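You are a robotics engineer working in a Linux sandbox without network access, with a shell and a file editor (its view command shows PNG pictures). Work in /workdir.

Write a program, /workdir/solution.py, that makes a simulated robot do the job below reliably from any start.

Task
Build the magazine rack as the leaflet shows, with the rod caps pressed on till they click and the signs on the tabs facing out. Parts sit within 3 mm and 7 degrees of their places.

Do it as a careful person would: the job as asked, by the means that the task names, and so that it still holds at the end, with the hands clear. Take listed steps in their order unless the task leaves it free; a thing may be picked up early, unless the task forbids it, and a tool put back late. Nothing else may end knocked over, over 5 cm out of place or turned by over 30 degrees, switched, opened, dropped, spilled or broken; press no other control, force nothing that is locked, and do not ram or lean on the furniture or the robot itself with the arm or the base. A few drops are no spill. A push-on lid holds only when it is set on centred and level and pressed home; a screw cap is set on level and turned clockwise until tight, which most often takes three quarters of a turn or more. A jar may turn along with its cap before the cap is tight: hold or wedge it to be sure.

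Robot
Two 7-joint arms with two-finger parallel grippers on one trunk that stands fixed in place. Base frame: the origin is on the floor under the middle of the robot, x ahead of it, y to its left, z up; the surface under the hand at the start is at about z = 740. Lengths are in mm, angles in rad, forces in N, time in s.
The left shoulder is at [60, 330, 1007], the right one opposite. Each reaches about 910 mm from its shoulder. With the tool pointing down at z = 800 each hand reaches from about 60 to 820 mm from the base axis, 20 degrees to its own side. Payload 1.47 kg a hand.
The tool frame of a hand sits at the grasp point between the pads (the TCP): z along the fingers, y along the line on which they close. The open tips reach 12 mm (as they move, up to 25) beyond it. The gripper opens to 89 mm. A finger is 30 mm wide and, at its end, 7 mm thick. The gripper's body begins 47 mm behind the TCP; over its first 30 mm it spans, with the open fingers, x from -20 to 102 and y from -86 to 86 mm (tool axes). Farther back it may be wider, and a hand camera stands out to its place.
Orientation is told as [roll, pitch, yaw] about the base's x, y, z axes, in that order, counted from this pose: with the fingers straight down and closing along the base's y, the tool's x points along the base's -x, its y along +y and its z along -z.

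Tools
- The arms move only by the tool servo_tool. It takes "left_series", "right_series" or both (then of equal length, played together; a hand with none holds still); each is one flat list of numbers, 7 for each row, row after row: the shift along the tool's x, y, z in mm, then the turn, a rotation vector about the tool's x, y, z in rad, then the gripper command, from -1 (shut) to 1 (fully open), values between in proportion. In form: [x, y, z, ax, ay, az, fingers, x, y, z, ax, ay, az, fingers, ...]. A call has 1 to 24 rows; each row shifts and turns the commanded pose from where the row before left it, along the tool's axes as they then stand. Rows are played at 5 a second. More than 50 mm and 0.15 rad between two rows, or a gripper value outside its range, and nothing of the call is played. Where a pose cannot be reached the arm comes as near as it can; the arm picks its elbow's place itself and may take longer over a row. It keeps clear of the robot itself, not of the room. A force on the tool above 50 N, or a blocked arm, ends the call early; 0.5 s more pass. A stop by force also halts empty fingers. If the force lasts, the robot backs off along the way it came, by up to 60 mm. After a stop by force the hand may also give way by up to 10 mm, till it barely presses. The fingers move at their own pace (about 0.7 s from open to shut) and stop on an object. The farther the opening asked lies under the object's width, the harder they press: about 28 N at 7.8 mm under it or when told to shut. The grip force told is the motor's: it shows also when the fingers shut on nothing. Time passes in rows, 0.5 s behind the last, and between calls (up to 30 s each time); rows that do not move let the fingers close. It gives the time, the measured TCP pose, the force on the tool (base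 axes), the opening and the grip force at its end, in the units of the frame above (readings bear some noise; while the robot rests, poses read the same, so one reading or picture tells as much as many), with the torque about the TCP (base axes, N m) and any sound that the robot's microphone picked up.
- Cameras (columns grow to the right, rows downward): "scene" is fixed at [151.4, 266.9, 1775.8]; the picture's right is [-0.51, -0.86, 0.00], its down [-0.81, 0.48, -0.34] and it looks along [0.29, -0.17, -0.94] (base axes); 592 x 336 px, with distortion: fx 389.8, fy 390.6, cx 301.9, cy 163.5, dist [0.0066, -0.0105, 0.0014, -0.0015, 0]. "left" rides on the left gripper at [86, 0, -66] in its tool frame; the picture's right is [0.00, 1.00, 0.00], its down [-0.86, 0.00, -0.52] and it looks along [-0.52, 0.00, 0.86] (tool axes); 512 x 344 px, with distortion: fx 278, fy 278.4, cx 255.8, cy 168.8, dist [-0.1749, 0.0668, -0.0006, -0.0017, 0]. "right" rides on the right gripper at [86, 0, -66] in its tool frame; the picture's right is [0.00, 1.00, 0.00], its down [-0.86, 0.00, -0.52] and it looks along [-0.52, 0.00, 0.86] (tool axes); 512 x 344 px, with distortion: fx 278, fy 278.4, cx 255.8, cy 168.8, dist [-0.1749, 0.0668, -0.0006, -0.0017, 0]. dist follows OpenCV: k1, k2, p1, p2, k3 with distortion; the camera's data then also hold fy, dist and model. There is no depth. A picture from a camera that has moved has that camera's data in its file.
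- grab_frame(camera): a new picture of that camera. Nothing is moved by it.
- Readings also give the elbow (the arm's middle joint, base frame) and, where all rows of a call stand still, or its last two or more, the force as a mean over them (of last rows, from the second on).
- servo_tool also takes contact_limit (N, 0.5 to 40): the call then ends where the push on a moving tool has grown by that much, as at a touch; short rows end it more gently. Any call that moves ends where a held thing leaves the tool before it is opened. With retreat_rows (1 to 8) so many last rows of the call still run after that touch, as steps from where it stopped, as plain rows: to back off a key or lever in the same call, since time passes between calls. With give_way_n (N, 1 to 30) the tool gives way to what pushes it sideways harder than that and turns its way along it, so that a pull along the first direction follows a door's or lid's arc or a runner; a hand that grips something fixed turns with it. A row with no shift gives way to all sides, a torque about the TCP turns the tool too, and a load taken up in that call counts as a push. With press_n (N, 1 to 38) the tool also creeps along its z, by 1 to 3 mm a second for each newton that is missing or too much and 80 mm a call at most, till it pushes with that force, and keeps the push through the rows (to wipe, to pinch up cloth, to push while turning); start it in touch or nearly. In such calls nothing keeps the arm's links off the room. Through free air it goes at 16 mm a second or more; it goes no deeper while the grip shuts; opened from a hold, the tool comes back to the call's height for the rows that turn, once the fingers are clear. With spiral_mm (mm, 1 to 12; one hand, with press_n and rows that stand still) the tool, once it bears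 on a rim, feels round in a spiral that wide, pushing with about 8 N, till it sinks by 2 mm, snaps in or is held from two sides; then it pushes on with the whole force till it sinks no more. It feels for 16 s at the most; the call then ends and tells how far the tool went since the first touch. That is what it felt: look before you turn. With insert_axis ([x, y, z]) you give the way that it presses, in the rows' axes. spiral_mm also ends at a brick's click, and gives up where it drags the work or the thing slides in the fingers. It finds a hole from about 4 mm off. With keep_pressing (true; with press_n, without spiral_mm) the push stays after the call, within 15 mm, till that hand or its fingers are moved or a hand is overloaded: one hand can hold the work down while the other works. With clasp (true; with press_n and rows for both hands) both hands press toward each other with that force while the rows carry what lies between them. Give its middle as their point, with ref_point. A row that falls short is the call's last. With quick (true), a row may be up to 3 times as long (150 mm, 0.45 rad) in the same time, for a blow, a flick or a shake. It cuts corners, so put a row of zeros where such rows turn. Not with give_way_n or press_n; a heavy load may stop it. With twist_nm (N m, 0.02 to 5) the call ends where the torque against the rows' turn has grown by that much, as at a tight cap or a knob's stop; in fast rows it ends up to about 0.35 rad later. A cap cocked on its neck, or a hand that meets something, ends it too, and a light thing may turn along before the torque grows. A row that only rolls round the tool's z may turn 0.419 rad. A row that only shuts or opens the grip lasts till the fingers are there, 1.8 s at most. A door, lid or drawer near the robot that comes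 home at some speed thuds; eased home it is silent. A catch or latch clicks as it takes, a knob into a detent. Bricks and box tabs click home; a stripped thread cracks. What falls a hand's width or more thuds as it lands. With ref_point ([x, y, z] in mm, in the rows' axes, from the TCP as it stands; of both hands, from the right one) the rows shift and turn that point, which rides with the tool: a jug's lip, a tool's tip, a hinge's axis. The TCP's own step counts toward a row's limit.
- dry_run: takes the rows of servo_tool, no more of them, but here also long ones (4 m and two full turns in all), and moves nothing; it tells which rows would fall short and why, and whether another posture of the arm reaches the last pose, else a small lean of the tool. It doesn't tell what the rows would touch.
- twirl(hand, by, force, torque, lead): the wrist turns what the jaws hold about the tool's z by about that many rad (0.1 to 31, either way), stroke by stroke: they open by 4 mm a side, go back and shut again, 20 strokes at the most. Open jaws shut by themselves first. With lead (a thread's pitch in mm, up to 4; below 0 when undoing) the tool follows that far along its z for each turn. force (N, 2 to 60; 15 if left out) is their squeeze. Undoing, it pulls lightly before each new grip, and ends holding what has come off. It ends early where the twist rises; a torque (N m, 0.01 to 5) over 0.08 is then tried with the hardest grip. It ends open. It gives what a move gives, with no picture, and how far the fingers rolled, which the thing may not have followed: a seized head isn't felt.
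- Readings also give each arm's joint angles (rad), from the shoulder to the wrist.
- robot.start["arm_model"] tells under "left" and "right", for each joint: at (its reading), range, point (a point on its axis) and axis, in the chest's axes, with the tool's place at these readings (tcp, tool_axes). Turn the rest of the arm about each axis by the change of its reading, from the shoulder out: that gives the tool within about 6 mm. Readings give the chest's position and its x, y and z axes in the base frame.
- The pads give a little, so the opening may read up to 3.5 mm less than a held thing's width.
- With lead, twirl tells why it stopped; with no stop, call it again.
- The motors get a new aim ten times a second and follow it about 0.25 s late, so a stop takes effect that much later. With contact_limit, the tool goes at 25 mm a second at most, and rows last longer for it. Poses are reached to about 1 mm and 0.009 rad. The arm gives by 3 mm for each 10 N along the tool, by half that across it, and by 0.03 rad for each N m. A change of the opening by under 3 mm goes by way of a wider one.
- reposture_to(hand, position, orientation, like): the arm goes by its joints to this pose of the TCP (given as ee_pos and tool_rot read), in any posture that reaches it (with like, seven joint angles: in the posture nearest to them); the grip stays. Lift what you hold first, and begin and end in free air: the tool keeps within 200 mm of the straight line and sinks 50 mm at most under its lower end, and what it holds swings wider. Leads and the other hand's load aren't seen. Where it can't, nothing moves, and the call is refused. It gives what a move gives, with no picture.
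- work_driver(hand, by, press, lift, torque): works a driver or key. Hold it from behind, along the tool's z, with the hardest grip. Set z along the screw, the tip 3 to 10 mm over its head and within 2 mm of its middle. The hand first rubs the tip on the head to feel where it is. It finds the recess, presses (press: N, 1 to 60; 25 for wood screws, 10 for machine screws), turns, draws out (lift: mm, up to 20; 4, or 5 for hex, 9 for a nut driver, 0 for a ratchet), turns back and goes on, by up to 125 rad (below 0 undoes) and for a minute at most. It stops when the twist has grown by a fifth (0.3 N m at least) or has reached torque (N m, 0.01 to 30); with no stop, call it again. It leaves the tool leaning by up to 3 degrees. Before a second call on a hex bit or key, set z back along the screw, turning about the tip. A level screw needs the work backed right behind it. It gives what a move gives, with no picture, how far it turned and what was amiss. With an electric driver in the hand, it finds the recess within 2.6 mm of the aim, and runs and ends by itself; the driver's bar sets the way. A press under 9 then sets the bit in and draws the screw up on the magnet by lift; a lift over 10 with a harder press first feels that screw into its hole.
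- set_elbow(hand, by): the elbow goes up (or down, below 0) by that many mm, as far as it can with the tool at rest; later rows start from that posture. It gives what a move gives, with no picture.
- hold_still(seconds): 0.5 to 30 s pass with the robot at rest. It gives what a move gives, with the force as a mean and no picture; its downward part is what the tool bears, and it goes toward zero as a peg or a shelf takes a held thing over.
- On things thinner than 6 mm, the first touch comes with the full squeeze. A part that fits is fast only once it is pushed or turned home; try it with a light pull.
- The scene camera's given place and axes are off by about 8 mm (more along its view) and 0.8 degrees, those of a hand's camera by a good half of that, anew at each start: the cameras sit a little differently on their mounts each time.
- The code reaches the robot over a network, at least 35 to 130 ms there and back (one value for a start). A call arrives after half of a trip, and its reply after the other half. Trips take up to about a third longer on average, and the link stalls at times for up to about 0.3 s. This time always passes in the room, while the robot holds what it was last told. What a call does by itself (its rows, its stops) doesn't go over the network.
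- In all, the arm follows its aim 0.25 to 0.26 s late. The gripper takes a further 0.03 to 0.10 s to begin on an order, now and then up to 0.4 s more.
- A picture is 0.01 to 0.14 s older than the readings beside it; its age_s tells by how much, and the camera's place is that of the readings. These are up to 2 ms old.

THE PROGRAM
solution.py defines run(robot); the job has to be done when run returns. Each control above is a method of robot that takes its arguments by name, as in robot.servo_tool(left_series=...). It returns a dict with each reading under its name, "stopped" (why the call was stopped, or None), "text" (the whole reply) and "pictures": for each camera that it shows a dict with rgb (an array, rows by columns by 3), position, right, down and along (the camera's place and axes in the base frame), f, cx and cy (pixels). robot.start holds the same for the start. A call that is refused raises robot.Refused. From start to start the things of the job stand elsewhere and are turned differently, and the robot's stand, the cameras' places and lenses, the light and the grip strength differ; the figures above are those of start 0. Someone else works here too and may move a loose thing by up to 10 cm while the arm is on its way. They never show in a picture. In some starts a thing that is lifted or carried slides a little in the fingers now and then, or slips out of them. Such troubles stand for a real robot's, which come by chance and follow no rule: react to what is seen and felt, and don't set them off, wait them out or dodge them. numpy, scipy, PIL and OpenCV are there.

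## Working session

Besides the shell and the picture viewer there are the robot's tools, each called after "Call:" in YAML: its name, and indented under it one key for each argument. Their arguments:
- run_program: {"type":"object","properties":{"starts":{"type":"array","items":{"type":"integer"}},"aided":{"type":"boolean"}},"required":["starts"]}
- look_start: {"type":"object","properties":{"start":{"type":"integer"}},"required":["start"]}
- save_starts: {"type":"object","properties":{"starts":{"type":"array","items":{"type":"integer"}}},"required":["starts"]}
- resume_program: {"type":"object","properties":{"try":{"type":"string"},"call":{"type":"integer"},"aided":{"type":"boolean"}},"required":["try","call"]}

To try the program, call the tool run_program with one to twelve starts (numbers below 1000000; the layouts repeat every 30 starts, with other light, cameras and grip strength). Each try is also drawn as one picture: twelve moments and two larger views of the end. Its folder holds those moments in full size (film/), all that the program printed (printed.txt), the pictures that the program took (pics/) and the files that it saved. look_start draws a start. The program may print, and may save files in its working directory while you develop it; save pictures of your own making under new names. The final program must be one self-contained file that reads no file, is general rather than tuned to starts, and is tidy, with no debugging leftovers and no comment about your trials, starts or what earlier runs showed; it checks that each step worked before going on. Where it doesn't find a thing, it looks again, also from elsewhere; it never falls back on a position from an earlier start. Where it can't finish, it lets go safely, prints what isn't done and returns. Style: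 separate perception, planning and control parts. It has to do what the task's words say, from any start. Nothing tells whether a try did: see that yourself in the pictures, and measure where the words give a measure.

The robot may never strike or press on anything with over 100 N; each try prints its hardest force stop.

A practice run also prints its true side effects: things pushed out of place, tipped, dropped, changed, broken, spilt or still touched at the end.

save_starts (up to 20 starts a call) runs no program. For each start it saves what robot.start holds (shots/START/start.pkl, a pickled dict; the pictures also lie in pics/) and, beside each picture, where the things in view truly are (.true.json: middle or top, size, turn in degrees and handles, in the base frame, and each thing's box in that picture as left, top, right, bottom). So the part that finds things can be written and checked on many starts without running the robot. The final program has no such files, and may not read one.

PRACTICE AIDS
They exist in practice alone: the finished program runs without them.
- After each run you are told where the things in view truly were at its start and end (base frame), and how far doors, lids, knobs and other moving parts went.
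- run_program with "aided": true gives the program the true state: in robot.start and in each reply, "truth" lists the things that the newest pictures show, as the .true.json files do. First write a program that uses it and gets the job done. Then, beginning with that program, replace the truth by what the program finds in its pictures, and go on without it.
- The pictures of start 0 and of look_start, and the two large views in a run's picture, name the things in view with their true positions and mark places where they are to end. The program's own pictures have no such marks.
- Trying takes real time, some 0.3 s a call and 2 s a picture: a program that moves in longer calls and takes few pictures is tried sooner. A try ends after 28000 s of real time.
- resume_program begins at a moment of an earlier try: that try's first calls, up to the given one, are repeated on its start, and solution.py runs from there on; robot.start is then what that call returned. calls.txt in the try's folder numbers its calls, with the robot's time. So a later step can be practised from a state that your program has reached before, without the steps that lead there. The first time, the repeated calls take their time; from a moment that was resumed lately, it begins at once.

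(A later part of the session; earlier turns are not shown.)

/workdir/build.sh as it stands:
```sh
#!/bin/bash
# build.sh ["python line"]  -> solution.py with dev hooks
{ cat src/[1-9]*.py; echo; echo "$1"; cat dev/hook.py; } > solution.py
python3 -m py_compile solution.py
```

```bash
cd /workdir && sed -n 1,400p src/7_steps.py
```

```text
# ---------------------------------------------------------------------------------------------
# The job, step by step
# ---------------------------------------------------------------------------------------------

class Builder:
    """Knows the hands, where the rack stands and what is in it, and does the leaflet's steps."""

    def __init__(self, robot):
        self.link = Link(robot)
        self.left, self.right = self.link.hands
        self.tab_hand = None
        self.rack = self.mat = None
        self.sightings = {}
        self.boards = {}
        self.tabs = []

    def travel(self, hand, target, opening=None, step=40, rest=0):
        """Takes a hand over everything to a pose. Its fingers move only once they are up."""
        corners = [self.rack @ pose for pose in route(self.rack.inv() @ hand.aim, self.rack.inv() @ target)]
        if opening not in (None, hand.opening):
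            if distance(hand.aim, corners[0]) > 5:
                hand.go(corners.pop(0), step=step)
            hand.opening = opening
        hand.go(*corners, step=step, rest=rest)

    def look_from(self, hand, viewpoint_on_rack):
        self.travel(hand, self.rack @ viewpoint_on_rack, opening=None if hand.load else FULL_GAP, rest=2)
        return hand.look()

    def park(self, hand):
        self.travel(hand, self.mat @ at(z=BASE_SIZE[2]) @ PARKING[hand.side])

    # Step 1: the base -------------------------------------------------------------------------

    def survey_base(self):
        for hand in (self.left, self.right):
            hand.go(hand.aim.shifted((0, 0, max(0.0, TABLE_Z + 340 - hand.aim.p[2]))))
        self.right.swing_to(tool_at((400, -400, TABLE_Z + 340), 120))
        overviews = [viewpoint((x, y, MAT_Z), 450, 180, 80) for x, y in ((450, 130), (450, 330), (400, -70))]
        self.left.swing_to(overviews[0])
        for overview in overviews:
            self.left.go(overview)
            views = [self.left.look()]
            self.rack, quality = find_base(views[0])
            if quality > GOOD_FIT:
                break
        else:
            raise Trouble("the base is not to be seen")
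        for hand in (self.left, self.right):
            views += [self.look_from(hand, viewpoint(*sight)) for sight in CALIBRATION_SIGHTS[hand.side]]
            self.rack, quality = calibrate(views, self.rack)
            self.mat = self.rack @ at(z=-BASE_SIZE[2])
            note('cal', P6(self.rack), quality, hand.camera.mount_error * [1, 1, 1, 1e3, 1e3, 1e3])
            if quality < GOOD_FIT:
                raise Trouble("the pictures of the base do not agree")
            hand.camera.grey = grey_of_mat([view for view in views if view.camera is hand.camera], self.mat)
            if hand is self.left:
                self.park(hand)

    def follow_base(self, hand, view, noise=0.9):
        """Keeps up with the base, which stands loose. Tells whether the picture showed it about where it was."""
        boxes = [box_round(plate, board_slot(index)) for index, plate in self.boards.items()]
        shape = base_shape(boxes + [box_round(TAB, tab_slot(index)) for index in self.tabs])
        found = first = refit_base([view], shape, self.rack)
        if found.quality < GOOD_FIT:
            note('base lost', found.quality)
            lookouts = BASE_FROM_FRONT if hand is self.tab_hand else BASE_FROM_RIGHT
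            found = refind_base([self.look_from(hand, lookout) for lookout in lookouts], shape, self.rack)
        note('base', P6(self.rack.inv() @ found.pose)[[0, 1, 5]], round(found.quality, 2))
        if found.quality < GOOD_FIT:
            raise Trouble("the base is not to be seen")
        corners = grid((-130, 130), (-80, 80))
        shift = np.linalg.norm(found.pose @ corners - self.rack @ corners, axis=1).max()
        if shift > noise:
            self.rack = found.pose
        return found is first and shift < 5

    # Taking and leaving parts -----------------------------------------------------------------

    def sight(self, hand, part):
        """Where such a part lies, from an earlier look or a new one."""
        known = self.sightings.setdefault(part.name, [])
        for lookout in part.lookouts:
            if not known:
                known += part.finder([self.look_from(hand, place) for place in lookout], self.mat, part)
        if not known:
            raise Trouble(f"no {part.name} is to be seen")
        return known.pop(0).pose

    def fetch(self, hand, part):
        """Takes a part and lifts it out of its holder."""
        for _ in range(4):
            place = self.sight(hand, part)
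            above = (place @ part.grasp).shifted(55 * UP)
            self.travel(hand, above, opening=part.opening, rest=2)
            place, quality = fit([hand.look()], part.at_rest, place, (1.5, 1.5, 0.3, 0, 0, 1))
            note('close', part.name, P6(self.rack.inv() @ place), round(quality, 2))
            if quality > FAIR_FIT and self.grip(hand, part, place):
                hand.load = Load(part, squared_by_pads(part, hand.pose.inv() @ place), place)
                hand.go(hand.aim.shifted(25 * UP), step=10)
                return
            hand.go(above)
            self.sightings[part.name].clear()
        raise Trouble(f"the {part.name} could not be taken")

    def grip(self, hand, part, place):
        """Shuts the fingers on a part; a little higher, if they catch on its holder."""
        grasp = place @ part.grasp
        hand.close_in(grasp.shifted(28 * UP), UP, (12,))
        if hand.feel(grasp, limit=5, step=4):
            note('grip blocked', P6(grasp.inv() @ hand.pose))
            return False
        for lift in (0, 1, 2):
            if lift:
                hand.go(grasp.shifted(lift * UP))
            hand.open_to(0)
            note('grip', lift, hand.gap, P6(grasp.inv() @ hand.pose))
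            if hand.holds(part):
                return True
            hand.open_to(part.opening)
        return False

    def measure_load(self, hand, view):
        """Finds how the part lies between the fingers. Tells whether the picture showed it."""
        found = find_carried(view, hand.load.part, hand.load_pose)
        note('held', P6(hand.load_pose.inv() @ found.pose), round(found.quality, 2))
        if found.quality > FAIR_FIT:
            hand.load.held = hand.pose.inv() @ found.pose
        return found.quality > FAIR_FIT

    def release(self, hand, opening=None):
        """Lets a standing part settle between barely opened fingers before they leave it."""
        hand.open_to(hand.load.part.width + 3.5, rest=4)
        hand.load = None
        if opening:
            hand.open_to(opening)
        hand.go(hand.aim.shifted(35 * UP), step=10)

    def leave(self, hand):
        """Lets go of a rod's head or of a cap."""
        hand.load = None
        hand.open_to(ROD_PART.opening)
        hand.go(hand.aim @ at(z=-50), step=15)

    # Steps 2, 3 and 6: flat parts into slots --------------------------------------------------

    def dip_corner(self, hand, plate, slot, unsure):
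        """Feels for the slot with a lower corner of the tilted plate. Gives where across it went in, if it did.

        A stop on the rim tells the corner's true height, which corrects its place along the unsure direction.
        """
        def corner():
            return slot.inv() @ hand.load_pose @ (-plate.length / 2, 0, 0)

        misses = []
        for _ in range(8):
            across = next_try(misses)
            over, dipped = (hand.bringing(tilted_in(slot, plate, plate.inset, across, lift, plate.tilt))
                            for lift in (DIP + 2.5, 0))
            hand.close_in(over, UP, () if misses else (8, 4))
            blocked = hand.feel(dipped, limit=3, step=0.7)
            note('peck', round(across, 2), blocked, corner().round(2), hand.reading('wrist_force'))
            if not blocked:
                return across
            error = corner()[2] + PRESSED_IN
            if abs(error) > 2.5:
                break
            if not misses:
                hand.load.held = hand.pose.inv() @ hand.load_pose.shifted(-error * unsure / unsure[2])
            misses.append(corner()[1])
        return None

    def enter_slot(self, hand, plate, slot, unsure=UP):
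        """Dips one corner into the slot, slides it to the slot's end and lowers the other. Tells whether it is in."""
        across = self.dip_corner(hand, plate, slot, unsure)
        if across is None:
            return False
        wall = hand.feel(hand.bringing(tilted_in(slot, plate, -2, across, 0, plate.tilt)), limit=3, step=0.7)
        inset = (slot.inv() @ hand.aim @ hand.load.held @ (-plate.length / 2, 0, DIP))[0] + plate.length / 2
        note('wall', wall, round(inset, 2), hand.reading('wrist_force'))
        lift = -1 - plate.last_tilt / 7
        if hand.feel(hand.bringing(tilted_in(slot, plate, inset, across, lift, plate.last_tilt)), limit=6, step=1.2):
            note('level blocked', P6(slot.inv() @ hand.load_pose), hand.reading('wrist_force'))
            return False
        hand.feel(hand.bringing(tilted_in(slot, plate, inset + 0.6, across, lift, plate.last_tilt)), limit=6, step=1.2)
        note('level', P6(slot.inv() @ hand.load_pose), hand.reading('wrist_force'), hand.reading('torque'))
        return (slot.inv() @ hand.load_pose).p[2] < -3

    def inspect_board(self):
        """Shows the carried board to the right camera."""
        hand = self.left
        shown = hand.bringing(self.rack @ INSPECTION)
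        hand.go(hand.aim.shifted(UP * (shown.p[2] - hand.aim.p[2])), shown, step=30, rest=2)
        view = self.look_from(self.right, INSPECTOR)
        self.follow_base(self.right, view)
        seen = self.measure_load(hand, view)
        hand.load.held = squared_by_pads(hand.load.part, hand.load.held)
        return seen

    def set_board(self, plate, index):
        hand, part = self.left, BOARD_PARTS[plate]
        self.travel(self.right, self.rack @ INSPECTOR)
        self.fetch(hand, part)
        for _ in range(4):
            if not self.inspect_board():
                continue
            slot = self.rack @ board_slot(index)
            hand.go(*(hand.bringing(slot @ at(z=height)) for height in (DIVIDER.height + 5, 25)), step=30)
            if self.enter_slot(hand, plate, slot):
                hand.feel(hand.aim.shifted(-10 * UP), limit=10, step=1.2)
                note('seated', P6(slot.inv() @ hand.load_pose), hand.reading('wrist_force'), hand.reading('torque'))
                if (slot.inv() @ hand.load_pose).p[2] < 2.7 - SLOT_DEPTH:
                    self.release(hand, part.opening)
                    self.boards[index] = plate
                    return
        raise Trouble(f"the {part.name} does not go into its slot")

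    def choose_tab_hand(self):
        """The tabs are set from the robot's side, by the arm that has more room there."""
        self.park(self.left)
        self.park(self.right)
        self.tab_hand = self.left if self.rack.p[1] < 135 else self.right
        if self.tab_hand is self.left:
            self.right.go(tool_at((450, -600, TABLE_Z + 340), 90))
        self.tab_hand.swing_to(self.rack @ tool_at((-60, -150, 310), 0))

    def set_tab(self, index, colour):
        if not self.tab_hand:
            self.choose_tab_hand()
        hand, part = self.tab_hand, tab_part(colour)
        self.fetch(hand, part)
        for attempt in range(5):
            hover = hand.bringing(self.rack @ tab_slot(index) @ at(z=DIP + 10 + 3 * attempt))
            if distance(hand.aim, hover) > 40:
                self.travel(hand, hover, step=30, rest=2)
            else:
                hand.go(hand.aim.shifted(12 * UP), hover, step=10, rest=2)
            view = hand.look()
            if self.measure_load(hand, view) and self.follow_base(hand, view, noise=0):
                if self.enter_slot(hand, TAB, self.rack @ tab_slot(index), unsure=hand.load_pose.p - view.pose.p):
                    self.release(hand)
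                    if not self.press_tab(index):
                        raise Lost(f"the {part.name} has not stayed in its slot")
                    self.tabs.append(index)
                    if index and not self.press_tab(index - 1):
                        raise Trouble("the tab beside it has left its slot")
                    return
        raise Trouble(f"the {part.name} does not go into its slot")

    def press_tab(self, index):
        """Pushes a tab home with the shut fingers. The height at which they stop tells whether it is there."""
        hand = self.tab_hand
        on_top = self.rack @ tab_slot(index) @ pinch((0, 6, TAB.height - SLOT_DEPTH), -90, 13, 0, 1.4)
        hand.opening = 0
        hand.go(on_top.shifted(22 * UP), on_top.shifted(12 * UP), step=15, rest=2)
        for limit in (5, 10, 15):
            met = hand.feel(on_top.shifted(-7 * UP), limit=limit, step=1.2)
            too_high = hand.pose.p[2] - on_top.p[2]
            note('pressed', index, met, (hand.pose.p - on_top.p).round(2), hand.reading('wrist_force'))
            if too_high < 1.3:
                break
        hand.go(on_top.shifted(22 * UP), step=15)
        if too_high > 2.5:
            raise Trouble("a tab is jammed in its slot")
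        return too_high > -3

    # Step 4: the rods -------------------------------------------------------------------------

    def thread_rod(self, end):
        hand = self.right
        self.park(self.left)
        self.follow_base(hand, self.look_from(hand, WATCH_POST))
        self.fetch(hand, ROD_PART)
        place = self.rack @ rod_place(end)
        before = place @ at(y=-ROD_LENGTH - 15)
        hand.go(hand.bringing(before @ at(y=-30)), hand.bringing(before), step=30, rest=2)
        for _ in range(5):
            if self.measure_load(hand, hand.look()):
                hand.close_in(hand.bringing(before @ at(y=10)), -place.axes[:, 1], (10, 5))
                blocked = hand.feel(hand.bringing(place @ at(y=-1)), limit=6, step=5)
                note('rod', blocked, P6(place.inv() @ hand.load_pose), hand.reading('wrist_force'), hand.reading('torque'))
                if (place.inv() @ hand.load_pose).p[1] > -3:
                    hand.load = None
                    self.straighten_boards(end)
                    self.leave(hand)
                    return
            hand.go(hand.bringing(before), step=10, rest=2)
        raise Trouble("the rod does not go through the boards")

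    def take_rod(self, end):
        """Grips a rod that lies in the rack by its head and brings it to its place. Gives that place."""
        hand = self.right
        for lookout in (WATCH_POST, WATCH_POST.shifted((40 * end, -40, 0))):
            view = self.look_from(hand, lookout)
            self.follow_base(hand, view)
            head = find_along([view], HEAD_END, self.rack @ rod_place(end) @ at(z=-0.7), 16)
            note('head', P6((self.rack @ rod_place(end)).inv() @ head.pose), round(head.quality, 2))
            if head.quality > GOOD_FIT:
                break
        else:
            raise Trouble("the rod's head is not to be seen")
        place = self.rack @ rod_place(end) @ at(y=-1)
        grasp = place @ at(y=place.step_to(head.pose)[1]) @ ROD_PART.grasp
        self.travel(hand, grasp @ at(z=-60), opening=ROD_PART.opening)
        hand.go(grasp @ at(z=-30))
        if not hand.feel(grasp, limit=5, step=5):
            hand.open_to(0)
        if not hand.holds(ROD_PART):
            raise Trouble("the rod's head could not be gripped")
        hand.go(place @ ROD_PART.grasp, step=3)
        return place

    # Step 5: the caps -------------------------------------------------------------------------

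    def fit_cap(self, end):
        """The left hand presses a cap on while the right one backs the rod."""
        hand, backer = self.left, self.right
        self.park(backer)
        self.fetch(hand, CAP_PART)
        self.travel(hand, hand.bringing(cap_place(self.rack @ rod_place(end)) @ at(y=60)), step=35)
        rod = self.take_rod(end)
        for _ in range(4):
            hand.go(hand.bringing(cap_place(rod) @ at(y=45)), step=10, rest=2)
            clicked = self.measure_load(hand, hand.look()) and self.press_cap(rod)
            if clicked:
                self.leave(hand)
            backer.go(rod @ ROD_PART.grasp, step=3)
            if clicked:
                self.straighten_boards(end)
                self.leave(backer)
                return
        raise Trouble("the cap does not click")

    def press_cap(self, rod):
        """Tells whether the cap clicked."""
        hand, backer = self.left, self.right
        place, outward = cap_place(rod), rod.axes[:, 1]
        hand.close_in(hand.bringing(place @ at(y=20)), outward, (12, 6))
        self.link.sounds = ""
        met = hand.feel(hand.bringing(place @ at(y=2)), limit=8, step=1.5)
        for _ in range(10):
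            note(met, P6(place.inv() @ hand.load_pose), hand.reading('wrist_force'), backer.reading('wrist_force'), (rod.inv() @ backer.pose @ ROD_PART.grasp.inv()).p, self.link.sounds)
            if "snap" in self.link.sounds or outward @ hand.reading("wrist_force") > 15:
                break
            self.link.together({hand: hand.aim.shifted(-1.5 * outward), backer: backer.aim.shifted(1.5 * outward)}, 2)
        return "snap" in self.link.sounds

    # Setting the rack straight ----------------------------------------------------------------

    def leans(self, views):
        """How far the top of each board that is to be seen lies to the left of its slot."""
        leans = {}
        for index, plate in self.boards.items():
            seated = self.rack @ board_slot(index) @ at(z=-SLOT_DEPTH)
            found = find_along(views, BOARD_PARTS[plate].at_rest, seated, 19)
            note('     lean', index, round(seated.step_to(found.pose)[1], 1), round(found.quality, 2)) if found.quality < 0.7 else 0
            if found.quality > FAIR_FIT:
                leans[index] = seated.step_to(found.pose)[1]
        note('  leans', [(k, round(float(a), 1)) for k, a in sorted(leans.items())])
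        return leans

    def straighten_boards(self, end):
        """Stands up the boards that a rod has dragged along, while the right hand still holds that rod."""
        for _ in range(10):
            leans = self.leans([self.look_from(self.left, TOP_VIEW)])
            index = max(leans, key=lambda index: abs(leans[index]), default=None)
            if index is None or abs(leans[index]) < 2.8:
                break
            self.straighten(index, leans[index], -45 * end)
        self.park(self.left)

    def straighten(self, index, lean, x):
        """Takes a board's top loosely between the fingers and brings it over its slot."""
        hand, plate = self.left, self.boards[index]
        top = self.rack @ board_slot(index) @ at(x, z=plate.height - SLOT_DEPTH)
        grasp = pinch((0, 0, 0), 180, 0, plate.thickness, 10)
        self.travel(hand, top @ at(y=lean, z=25) @ grasp, opening=20)
        if not hand.feel(top @ at(y=lean) @ grasp, limit=4, step=4):
            hand.open_to(plate.thickness + 3.5)
            hand.go(top @ at(y=-1.5 * np.sign(lean)) @ grasp, step=2, rest=2)
            hand.open_to(18)
        hand.go(hand.aim.shifted(25 * UP), step=10)

    def true_up(self):
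        """Checks the boards, rods and caps, and sets them straight if they are not."""
        for _ in range(5):
            self.follow_base(self.right, self.look_from(self.right, WATCH_POST))
            self.park(self.right)
            from_left, from_right = (self.look_from(self.left, place) for place in (LEFT_VIEW, RIGHT_VIEW))
            self.park(self.left)
            leans = self.leans([from_left, from_right])
            offsets = {}
            for end in (-1, 1):
                rod = self.rack @ rod_place(end) @ at(z=-0.7)
                head = find_along([from_right], HEAD_END, rod, 16)
                cap = find_along([from_left], CAP_END, cap_place(rod), 16)
                note('  rod', end, P6(rod.inv() @ head.pose)[:3], round(head.quality, 2), P6(cap_place(rod).inv() @ cap.pose)[:3], round(cap.quality, 2))
                if min(head.quality, cap.quality) < FAIR_FIT or abs(cap_place(head.pose).step_to(cap.pose)[1]) > 3:
                    raise Trouble("a cap does not sit on its rod")
                offsets[end] = abs(rod.step_to(head.pose)[1] + 0.6)
```

```bash
cd /workdir && sed -n 401,900p src/7_steps.py
```

```text
            end = max(offsets, key=offsets.get)
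            if offsets[end] < 1.6 and len(leans) == len(self.boards) and max(map(abs, leans.values())) < 3.5:
                return
            self.take_rod(end)
            self.straighten_boards(end)
            self.leave(self.right)
        raise Trouble("the boards and rods do not stay in their places")

    # The whole job ----------------------------------------------------------------------------

    def steps(self):
        def numbered(plate, slots):
            return [(f"{plate.name} {k + 1}", partial(self.set_board, plate, slot)) for k, slot in enumerate(slots)]

        ends = {"near": -1, "far": 1}
        return [("finding the base", self.survey_base),
                *numbered(DIVIDER, DIVIDER_SLOTS),
                *numbered(END_BOARD, END_BOARD_SLOTS),
                *((f"{name} rod", partial(self.thread_rod, end)) for name, end in ends.items()),
                *((f"{name} cap", partial(self.fit_cap, end)) for name, end in ends.items()),
                ("setting the boards straight", self.true_up),
                *((f"{colour} tab", partial(self.set_tab, k, colour)) for k, colour in enumerate(TABS_FROM_LEFT))]

    def carry_out(self, step):
        """Does a step, and begins it anew if its part has left the fingers."""
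        for _ in range(2):
            try:
                return step()
            except Lost as loss:
                print(f"Looking again, since {loss}")
                note(f"Looking again, since {loss}")
                self.sightings.clear()
                if self.right.holds(ROD_PART):
                    self.leave(self.right)
        return step()

    def put_back(self, hand):
        """Returns a load to where it was taken. One that is caught in the rack is left there."""
        load = hand.load
        if not hand.feel(hand.aim.shifted(20 * UP), limit=8, step=4):
            home = hand.bringing(load.home)
            high = max(hand.aim.p[2], home.p[2] + END_BOARD.height + 25 if load.part.finder is find_boards else 0)
            hand.go(hand.aim.shifted((high - hand.aim.p[2]) * UP))
            self.travel(hand, home.shifted((high - home.p[2]) * UP))
            for across in (0, 1.5, -1.5):
                hand.go((home @ at(y=across)).shifted(35 * UP))
                hand.feel((home @ at(y=across)).shifted(-2 * UP), limit=5, step=2)
                if hand.pose.p[2] - home.p[2] < 5:
                    break
        self.release(hand, load.part.opening)

    def stand_clear(self):
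        """Lets go of everything safely and lifts both hands."""
        for hand in (self.left, self.right):
            try:
                if hand.load:
                    self.put_back(hand)
                elif hand.holds(ROD_PART):
                    self.leave(hand)
                hand.go(hand.aim.shifted(max(0.0, TABLE_Z + 300 - hand.aim.p[2]) * UP))
            except Trouble as trouble:
                print(f"The {hand.side} hand is not clear, since {trouble}")


def run(robot):
    builder = Builder(robot)
    steps = builder.steps()
    steps = dev_steps(builder)
    for count, (name, step) in enumerate(steps):
        note('=====', name)
        try:
            builder.carry_out(step)
        except Trouble as trouble:
            print(f"Stopped at: {name}, since {trouble}.")
            note(f"Stopped at: {name}, since {trouble}.")
            print("Not done:", ", ".join(name for name, _ in steps[count:]))
            break
    else:
        print("The rack is built.")
    builder.stand_clear()
```

```bash
cd /workdir && ./build.sh "" && ls runs | tail -8
```

```text
018_start20
018_start4
019_start20
019_start4
020_start1
020_start10
020_start20
020_start4
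```

Call:
run_program:
  starts: [4,20,1,10]

```text
start 4: the program ran to its end; ended at 569 s after 400 calls; force stops 0; side effects: none; picture: runs/021_start4/film.png
truly, at the start (base frame, mm): end board middle [465.0, 317.0, 829.0], turned -90.0 degrees; divider middle [465.0, 365.0, 811.0], turned -90.0 degrees; divider middle [465.0, 269.0, 811.0], turned -90.0 degrees; divider middle [465.0, 173.0, 811.0], turned -90.0 degrees; end board middle [465.0, 221.0, 829.0], turned -90.0 degrees; tie rod middle [516.0, -255.0, 767.0], turned 0.0 degrees; tie rod middle [586.0, -255.0, 767.0], turned 0.0 degrees; season tab middle [355.0, -281.0, 769.0], turned -90.0 degrees; season tab middle [355.0, -155.0, 769.0], turned -90.0 degrees; season tab middle [355.0, -344.0, 769.0], turned -90.0 degrees; season tab middle [355.0, -218.0, 769.0], turned -90.0 degrees; rod cap middle [440.0, -209.0, 760.0], turned -90.0 degrees; rod cap middle [440.0, -289.0, 760.0], turned -90.0 degrees; rack base middle [465.0, 10.0, 759.0], turned -90.0 degrees; rack project board middle [465.0, 10.0, 754.0], turned -90.0 degrees
truly, at the end (base frame, mm): end board middle [477.0, 94.0, 839.0], turned -90.0 degrees; divider middle [477.0, 10.0, 821.0], turned -90.0 degrees; divider middle [477.0, 52.0, 821.0], turned -90.0 degrees; divider middle [477.0, -32.0, 821.0], turned -90.0 degrees; end board middle [477.0, -74.0, 839.0], turned -90.0 degrees; tie rod middle [589.0, 8.0, 843.0], turned 0.0 degrees; tie rod middle [365.0, 7.0, 843.0], turned 0.0 degrees; season tab middle [384.0, -282.0, 751.0], turned -90.0 degrees; season tab middle [355.0, -155.0, 769.0], turned -90.0 degrees; season tab middle [355.0, -344.0, 769.0], turned -90.0 degrees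; season tab middle [355.0, -218.0, 769.0], turned -90.0 degrees; rod cap middle [589.0, 111.0, 843.0], turned 180.0 degrees; rod cap middle [365.0, 110.0, 843.0], turned 1.0 degrees; rack base middle [465.0, 10.0, 759.0], turned -90.0 degrees; rack project board middle [465.0, 10.0, 754.0], turned -90.0 degrees
Stopped at: green tab, since the green tab does not go into its slot.
Not done: green tab, pink tab, yellow tab, blue tab
The left hand is not clear, since the left hand did not get through: out of reach

start 20: the program ran to its end; ended at 159 s after 114 calls; force stops 0; side effects: none; picture: runs/021_start20/film.png
truly, at the start (base frame, mm): end board middle [515.0, 467.0, 829.0], turned -90.0 degrees; divider middle [515.0, 515.0, 811.0], turned -90.0 degrees; divider middle [515.0, 419.0, 811.0], turned -90.0 degrees; divider middle [515.0, 323.0, 811.0], turned -90.0 degrees; end board middle [515.0, 371.0, 829.0], turned -90.0 degrees; tie rod middle [566.0, -105.0, 767.0], turned 0.0 degrees; tie rod middle [636.0, -105.0, 767.0], turned 0.0 degrees; season tab middle [405.0, -131.0, 769.0], turned -90.0 degrees; season tab middle [405.0, -5.0, 769.0], turned -90.0 degrees; season tab middle [405.0, -194.0, 769.0], turned -90.0 degrees; season tab middle [405.0, -68.0, 769.0], turned -90.0 degrees; rod cap middle [490.0, -59.0, 760.0], turned -90.0 degrees; rod cap middle [490.0, -139.0, 760.0], turned -90.0 degrees; rack base middle [515.0, 160.0, 759.0], turned -90.0 degrees; rack project board middle [515.0, 160.0, 754.0], turned -90.0 degrees
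truly, at the end (base frame, mm): end board middle [515.0, 472.0, 829.0], turned -90.0 degrees; divider middle [526.0, 202.0, 821.0], turned -90.0 degrees; divider middle [516.0, 444.0, 820.0], turned -90.0 degrees; divider middle [526.0, 160.0, 821.0], turned -90.0 degrees; end board middle [515.0, 371.0, 829.0], turned -90.0 degrees; tie rod middle [565.0, -105.0, 767.0], turned 0.0 degrees; tie rod middle [635.0, -105.0, 767.0], turned 0.0 degrees; season tab middle [405.0, -131.0, 769.0], turned -90.0 degrees; season tab middle [405.0, -5.0, 769.0], turned -90.0 degrees; season tab middle [405.0, -194.0, 769.0], turned -90.0 degrees; season tab middle [405.0, -68.0, 769.0], turned -90.0 degrees; rod cap middle [490.0, -59.0, 760.0], turned -90.0 degrees; rod cap middle [490.0, -139.0, 760.0], turned -90.0 degrees; rack base middle [515.0, 160.0, 759.0], turned -90.0 degrees; rack project board middle [515.0, 160.0, 754.0], turned -90.0 degrees; rack leaflet middle [870.0, 263.0, 873.0], turned -78.0 degrees
Looking again, since the divider has left the fingers
Stopped at: divider 3, since no divider is to be seen.
Not done: divider 3, end board 1, end board 2, near rod, far rod, near cap, far cap, setting the boards straight, green tab, pink tab, yellow tab, blue tab

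start 1: the program ran to its end; ended at 867 s after 558 calls; force stops 0; side effects: none; picture: runs/021_start1/film.png
truly, at the start (base frame, mm): end board middle [415.0, 517.0, 829.0], turned -90.0 degrees; divider middle [415.0, 565.0, 811.0], turned -90.0 degrees; divider middle [415.0, 469.0, 811.0], turned -90.0 degrees; divider middle [415.0, 373.0, 811.0], turned -90.0 degrees; end board middle [415.0, 421.0, 829.0], turned -90.0 degrees; tie rod middle [465.0, -55.0, 767.0], turned 0.0 degrees; tie rod middle [535.0, -55.0, 767.0], turned 0.0 degrees; season tab middle [305.0, -81.0, 769.0], turned -90.0 degrees; season tab middle [305.0, 45.0, 769.0], turned -90.0 degrees; season tab middle [305.0, -144.0, 769.0], turned -90.0 degrees; season tab middle [305.0, -18.0, 769.0], turned -90.0 degrees; rod cap middle [390.0, -9.0, 760.0], turned -90.0 degrees; rod cap middle [390.0, -89.0, 760.0], turned -90.0 degrees; rack base middle [415.0, 210.0, 759.0], turned -90.0 degrees; rack leaflet middle [762.0, 327.0, 873.0], turned -101.0 degrees; rack project board middle [415.0, 210.0, 754.0], turned -90.0 degrees
truly, at the end (base frame, mm): end board middle [427.0, 294.0, 839.0], turned -90.0 degrees; divider middle [426.0, 168.0, 821.0], turned -90.0 degrees; divider middle [426.0, 252.0, 821.0], turned -90.0 degrees; divider middle [426.0, 210.0, 821.0], turned -90.0 degrees; end board middle [426.0, 126.0, 839.0], turned -90.0 degrees; tie rod middle [314.0, 207.0, 843.0], turned 0.0 degrees; tie rod middle [538.0, 208.0, 843.0], turned 0.0 degrees; season tab middle [280.0, 273.0, 779.0], turned -91.0 degrees; season tab middle [280.0, 231.0, 779.0], turned -90.0 degrees; season tab middle [281.0, 189.0, 779.0], turned -90.0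 degrees; season tab middle [281.0, 147.0, 779.0], turned -90.0 degrees; rod cap middle [314.0, 310.0, 843.0], turned 0.0 degrees; rack base middle [414.0, 210.0, 759.0], turned -90.0 degrees; rack project board middle [415.0, 210.0, 754.0], turned -90.0 degrees; rack leaflet middle [762.0, 327.0, 873.0], turned -101.0 degrees
The rack is built.

start 10: the program ran to its end; ended at 636 s after 425 calls; force stops 0; side effects: none; picture: runs/021_start10/film.png
truly, at the start (base frame, mm): end board middle [515.0, 367.0, 829.0], turned -90.0 degrees; divider middle [515.0, 415.0, 811.0], turned -90.0 degrees; divider middle [515.0, 319.0, 811.0], turned -90.0 degrees; divider middle [515.0, 223.0, 811.0], turned -90.0 degrees; end board middle [515.0, 271.0, 829.0], turned -90.0 degrees; tie rod middle [566.0, -205.0, 767.0], turned 0.0 degrees; tie rod middle [636.0, -205.0, 767.0], turned 0.0 degrees; season tab middle [405.0, -231.0, 769.0], turned -90.0 degrees; season tab middle [405.0, -105.0, 769.0], turned -90.0 degrees; season tab middle [405.0, -294.0, 769.0], turned -90.0 degrees; season tab middle [405.0, -168.0, 769.0], turned -90.0 degrees; rod cap middle [490.0, -159.0, 760.0], turned -90.0 degrees; rod cap middle [490.0, -239.0, 760.0], turned -90.0 degrees; rack base middle [515.0, 60.0, 759.0], turned -90.0 degrees; rack project board middle [515.0, 60.0, 754.0], turned -90.0 degrees
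truly, at the end (base frame, mm): end board middle [527.0, -24.0, 839.0], turned -90.0 degrees; divider middle [527.0, 60.0, 821.0], turned -90.0 degrees; divider middle [527.0, 102.0, 821.0], turned -90.0 degrees; divider middle [527.0, 18.0, 821.0], turned -90.0 degrees; end board middle [527.0, 144.0, 839.0], turned -90.0 degrees; tie rod middle [639.0, 58.0, 843.0], turned 0.0 degrees; tie rod middle [415.0, 57.0, 843.0], turned -180.0 degrees; season tab middle [381.0, 123.0, 779.0], turned -90.0 degrees; season tab middle [392.0, -103.0, 758.0], turned -91.0 degrees; season tab middle [405.0, -294.0, 769.0], turned -90.0 degrees; season tab middle [405.0, -168.0, 769.0], turned -90.0 degrees; rod cap middle [414.0, 160.0, 843.0], turned 5.0 degrees; rod cap middle [639.0, 161.0, 843.0], turned 180.0 degrees; rack base middle [515.0, 60.0, 759.0], turned -90.0 degrees; rack project board middle [515.0, 60.0, 754.0], turned -90.0 degrees
Looking again, since the pink tab has left the fingers
Stopped at: pink tab, since the pink tab could not be taken.
Not done: pink tab, yellow tab, blue tab
```

```bash
cd /workdir && tail -40 runs/021_start4/notes.txt; echo ------; tail -30 runs/021_start20/notes.txt; echo ------; tail -42 runs/021_start10/notes.txt
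```

```text
[306] base [ 0.15 -0.26 -0.14] 1.0
[306] head [-0.48 -0.93 -0.85  0.   -0.   -0.05] 0.9
[313]    carried [ 0.16  1.23  1.75 -1.56 -0.   -0.05] 0.83 [ 0.18  2.82  1.96  4.53  0.06 -0.58] 0.82
[313] held [ 0.16  1.23  1.75 -1.56 -0.   -0.05] 0.83
[317] False [ 0.17  3.14  0.26 -0.07  0.19  0.18] [0.8, 2.4, 2.3] [-0.4, -1.5, -0.1] [-0.1  -1.65  0.55] 
[318] False [0.3  2.72 0.19 0.16 0.13 0.19] [1.7, 2.8, 2.0] [-0.9, -2.5, 1.1] [-0.1  -1.15  0.45] snap
[324]   leans [(-2, -1.3), (-1, -1.1), (0, -0.9), (1, -0.7), (2, -1.3)]
[327] ===== setting the boards straight
[330] base [ 0.47 -0.12 -0.1 ] 0.77
[336]   leans [(-2, -0.5), (-1, -0.7), (0, -0.6), (1, -0.4), (2, -0.9)]
[336]   rod -1 [ 0.33 -1.27 -0.12] 1.0 [-0.85 -1.05  0.18] 0.88
[336]   rod 1 [0.8  0.51 0.42] 0.81 [ 0.33 -0.6  -0.07] 1.0
[336] ===== green tab
[342] cand [ 355.04 -280.92  748.45    0.29   -0.03   90.35] 1.0
[344] close green tab [-109.24 -291.42  -20.6     0.26    0.     89.72] 0.98
[348] grip 0 32.1 [-0.5   0.84 -0.71  0.17  0.04  0.12]
[352]    carried [ 0.44 -0.9  -0.27  0.54 -0.34  0.49] 0.98 [ 0.39 -1.12 -0.43  0.61 -0.31  0.45] 1.0
[352] held [ 0.44 -0.9  -0.27  0.54 -0.34  0.49] 0.98
[352] base [ 0.08 -0.5  -0.08] 0.84
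[356] peck 0.0 True [-12.21  -0.18  -1.08] [0.1, -0.8, 0.4]
[358] peck -0.4 True [-12.86   0.44  -0.66] [0.2, -0.6, 0.2]
[360] peck -0.6 True [-13.81  -0.41  -0.74] [0.5, 0.4, 0.8]
[362] peck -1.0 True [-12.81  -1.36  -4.96] [-0.6, -0.6, -0.3]
[364]    carried [-1.44  4.07  3.93 -6.7   0.83 -0.79] 0.95 [-0.36 -1.21 -0.85 -5.56  0.17 -0.04] 0.87
[364] held [-1.44  4.07  3.93 -6.7   0.83 -0.79] 0.95
[364] base [0.11 0.11 0.11] 0.9
[368] peck 0.0 True [-13.21  -0.35   3.42] [-0.5, -0.4, 1.3]
[370]    carried [ 1.25 -1.05 -1.51  2.22 -0.74  0.61] 0.8 [ 1.25 -1.05 -1.51  2.22 -0.74  0.61] 0.8
[370] held [ 1.25 -1.05 -1.51  2.22 -0.74  0.61] 0.8
[370] base [0.   0.15 0.02] 0.84
[374] peck 0.0 True [-13.2    0.69   1.99] [0.1, 0.8, -0.1]
[376]    carried [-0.86  3.85  4.62 -5.53 -0.18 -0.04] 0.89 [-0.88  3.51  4.33 -5.42 -0.15 -0.08] 0.91
[376] held [-0.86  3.85  4.62 -5.53 -0.18 -0.04] 0.89
[376] base [ 0.34 -0.5  -0.09] 0.83
[380] peck 0.0 True [-14.87   1.37   6.96] [-0.8, 0.9, 1.7]
[382]    carried [ 0.05 -0.02 -0.11  0.72  0.28  0.06] 0.94 [ 0.05 -0.06 -0.14  0.7   0.28  0.05] 0.94
[382] held [ 0.05 -0.02 -0.11  0.72  0.28  0.06] 0.94
[382] base [0.07 0.28 0.05] 0.85
[386] peck 0.0 True [-13.81   0.75   6.97] [-4.1, 0.1, 2.3]
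[386] Stopped at: green tab, since the green tab does not go into its slot.
------
[55] grip 0 5.9 [ 1.3   0.26 -0.55 -0.3   0.02  0.  ]
[59] base [-0.42  0.01 -0.01] 1.0
[59]    carried [ 0.78  0.22  2.16 -0.47  0.14 -0.04] 0.72 [ 0.78  0.2   2.18 -0.47  0.14 -0.04] 0.72
[59] held [ 0.78  0.22  2.16 -0.47  0.14 -0.04] 0.72
[64] peck 0.0 True [-121.05   -0.32    1.55] [0.0, 0.1, 1.4]
[66] peck 0.4 True [-121.12    0.77   -0.66] [0.1, 0.2, 0.8]
[68] peck -0.2 False [-120.67   -0.34   -3.2 ] [1.1, 0.4, -1.4]
[69] wall False -2.0 [1.3, 0.6, -1.4]
[71] level [-0.2   0.07 -4.75  0.28 -0.14  0.06] [1.4, 0.0, -0.6] [-0.01, -0.13, -0.01]
[72] seated [ -0.29   0.37 -10.75   0.28   0.03   0.07] [0.0, 0.2, 5.1] [0.02, 0.11, -0.05]
[75] ===== divider 2
[78] close divider [ -0.12 162.88 -20.16  -0.     0.    -0.01] 0.83
[82] grip 0 6.0 [-0.88 -1.05 -1.11 -0.24  0.02 -0.02]
[86] base [-0.5  -0.01  0.01] 1.0
[86]    carried [-0.23  0.18  1.45 -0.53  0.19 -0.03] 0.81 [-0.23  0.16  1.47 -0.52  0.19 -0.03] 0.81
[86] held [-0.23  0.18  1.45 -0.53  0.19 -0.03] 0.81
[91] peck 0.0 False [-121.35   -0.16   -4.72] [0.0, -0.5, -1.3]
[92] wall False -2.0 [2.4, -0.3, -0.5]
[94] level [-0.5   0.58 -6.27  0.1  -0.33  0.12] [1.7, -0.6, -2.1] [0.0, -0.2, -0.02]
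[95] seated [-0.77  0.03 -8.68  0.22  0.19  0.01] [0.8, 0.8, -0.7] [0.05, 0.03, -0.04]
[98] ===== divider 3
[106] cand [509.47 279.83 750.15   0.01   0.02  -0.01] 0.3
[106] cand [477.23 353.49 749.2    0.01   0.02   0.05] 0.26
[106] cand [495.51 298.68 752.55   0.01   0.02   0.06] 0.16
[106] cand [487.87 376.93 751.75   0.01   0.02  -1.42] 0.29
[112] cand [522.9  286.29 749.59   0.01   0.02   0.04] 0.32
[112] cand [525.01 466.93 748.05   0.01   0.02   1.48] 0.28
[112] cand [522.84 304.43 751.5    0.01   0.02  -0.02] 0.21
[112] cand [514.11 327.84 749.06   0.01   0.02  -0.08] 0.26
[112] Stopped at: divider 3, since no divider is to be seen.
------
[319] base [-0.32  0.21  0.02] 1.0
[319] head [ 0.45 -1.05 -0.48  0.    0.    0.08] 0.97
[326]    carried [ 0.15  1.32  1.46 -2.14  0.01  0.79] 0.97 [ 0.22  0.51  1.72 -7.53  0.15  0.98] 0.94
[326] held [ 0.15  1.32  1.46 -2.14  0.01  0.79] 0.97
[330] False [ 0.19  1.57 -0.61  0.23 -0.   -0.12] [0.2, 0.9, 0.3] [-0.5, -1.0, -0.7] [ 0.3  -0.05  2.29] 
[331] False [ 1.29  0.97  0.29  0.23 -0.   -0.12] [0.8, 2.2, 0.8] [0.9, -2.1, 0.3] [0.16 0.85 2.29] snap
[337]   leans [(-2, -0.8), (-1, -0.1), (0, -0.2), (1, -0.2), (2, -0.4)]
[340] ===== setting the boards straight
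[343] base [ 0.12  0.28 -0.04] 0.97
[349]   leans [(-2, -0.1), (-1, -0.2), (0, -0.2), (1, -0.2), (2, -0.1)]
[349]   rod -1 [-0.08 -1.41  0.04] 1.0 [-2.31 -1.71  0.94] 0.88
[349]   rod 1 [0.29 0.97 0.29] 0.85 [-0.02 -0.17 -0.13] 1.0
[349] ===== green tab
[355] cand [ 405.51 -231.08  748.91    0.01   -0.01   90.37] 1.0
[357] close green tab [-109.87 -290.66  -20.48    0.03    0.     89.68] 0.96
[361] grip 0 32.0 [-0.4  -1.79  2.22 -0.05 -0.07 -0.27]
[365]    carried [ 0.33  0.52 -1.79  0.07  0.26  0.13] 0.98 [ 0.37  0.17 -2.07  0.38  0.24  0.17] 1.0
[365] held [ 0.33  0.52 -1.79  0.07  0.26  0.13] 0.98
[365] base [0.16 0.41 0.11] 0.82
[369] peck 0.0 True [-12.97   0.93  -0.44] [-0.3, -0.6, 0.0]
[371] peck -0.3 False [-12.69  -0.63  -3.34] [-0.1, -0.6, -0.1]
[372] wall True 0.06 [-0.2, 0.2, -0.4]
[374] level [ 0.65 -0.39 -4.58  0.02 -7.1  -0.04] [2.4, 1.8, -0.2] [0.06, -0.1, -0.07]
[378] pressed 0 True [ 0.27  0.05 -0.67] [0.3, 0.8, 1.0]
[379] ===== pink tab
[382] cand [ 405.01 -104.14  748.99    0.34   -0.01   89.71] 1.0
[384] close pink tab [-110.61 -164.88  -20.28    0.36    0.     89.52] 1.0
[388] grip 0 32.0 [-2.18  1.24 -1.32  0.02  0.05  0.07]
[392] Looking again, since the pink tab has left the fingers
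[394] cand [ 398.8  -108.27  749.04    0.09   -0.01   90.12] 0.43
[396] cand [ 401.15 -103.44  749.07    0.34   -0.01   90.79] 0.82
[398] close pink tab [-110.68 -162.99  -20.1     0.36   -0.     90.55] 0.17
[402] cand [ 398.32 -107.53  749.16    0.16   -0.01   90.86] 0.45
[404] cand [ 401.16 -103.57  749.06    0.35   -0.01   90.87] 0.84
[406] close pink tab [-111.02 -162.95  -20.11    0.37   -0.     90.59] 0.2
[410] cand [ 398.53 -108.21  749.05    0.11   -0.01   90.29] 0.43
[412] cand [ 401.05 -103.57  749.06    0.35   -0.01   90.29] 0.84
[414] close pink tab [-110.93 -163.14  -20.11    0.37   -0.     90.02] 0.22
[418] cand [ 398.12 -107.98  749.14    0.11   -0.01   90.74] 0.43
[420] cand [ 401.15 -103.66  749.07    0.33   -0.01   90.56] 0.86
[422] close pink tab [-111.32 -163.12  -20.09    0.35   -0.     90.23] 0.17
[423] Stopped at: pink tab, since the pink tab could not be taken.
```

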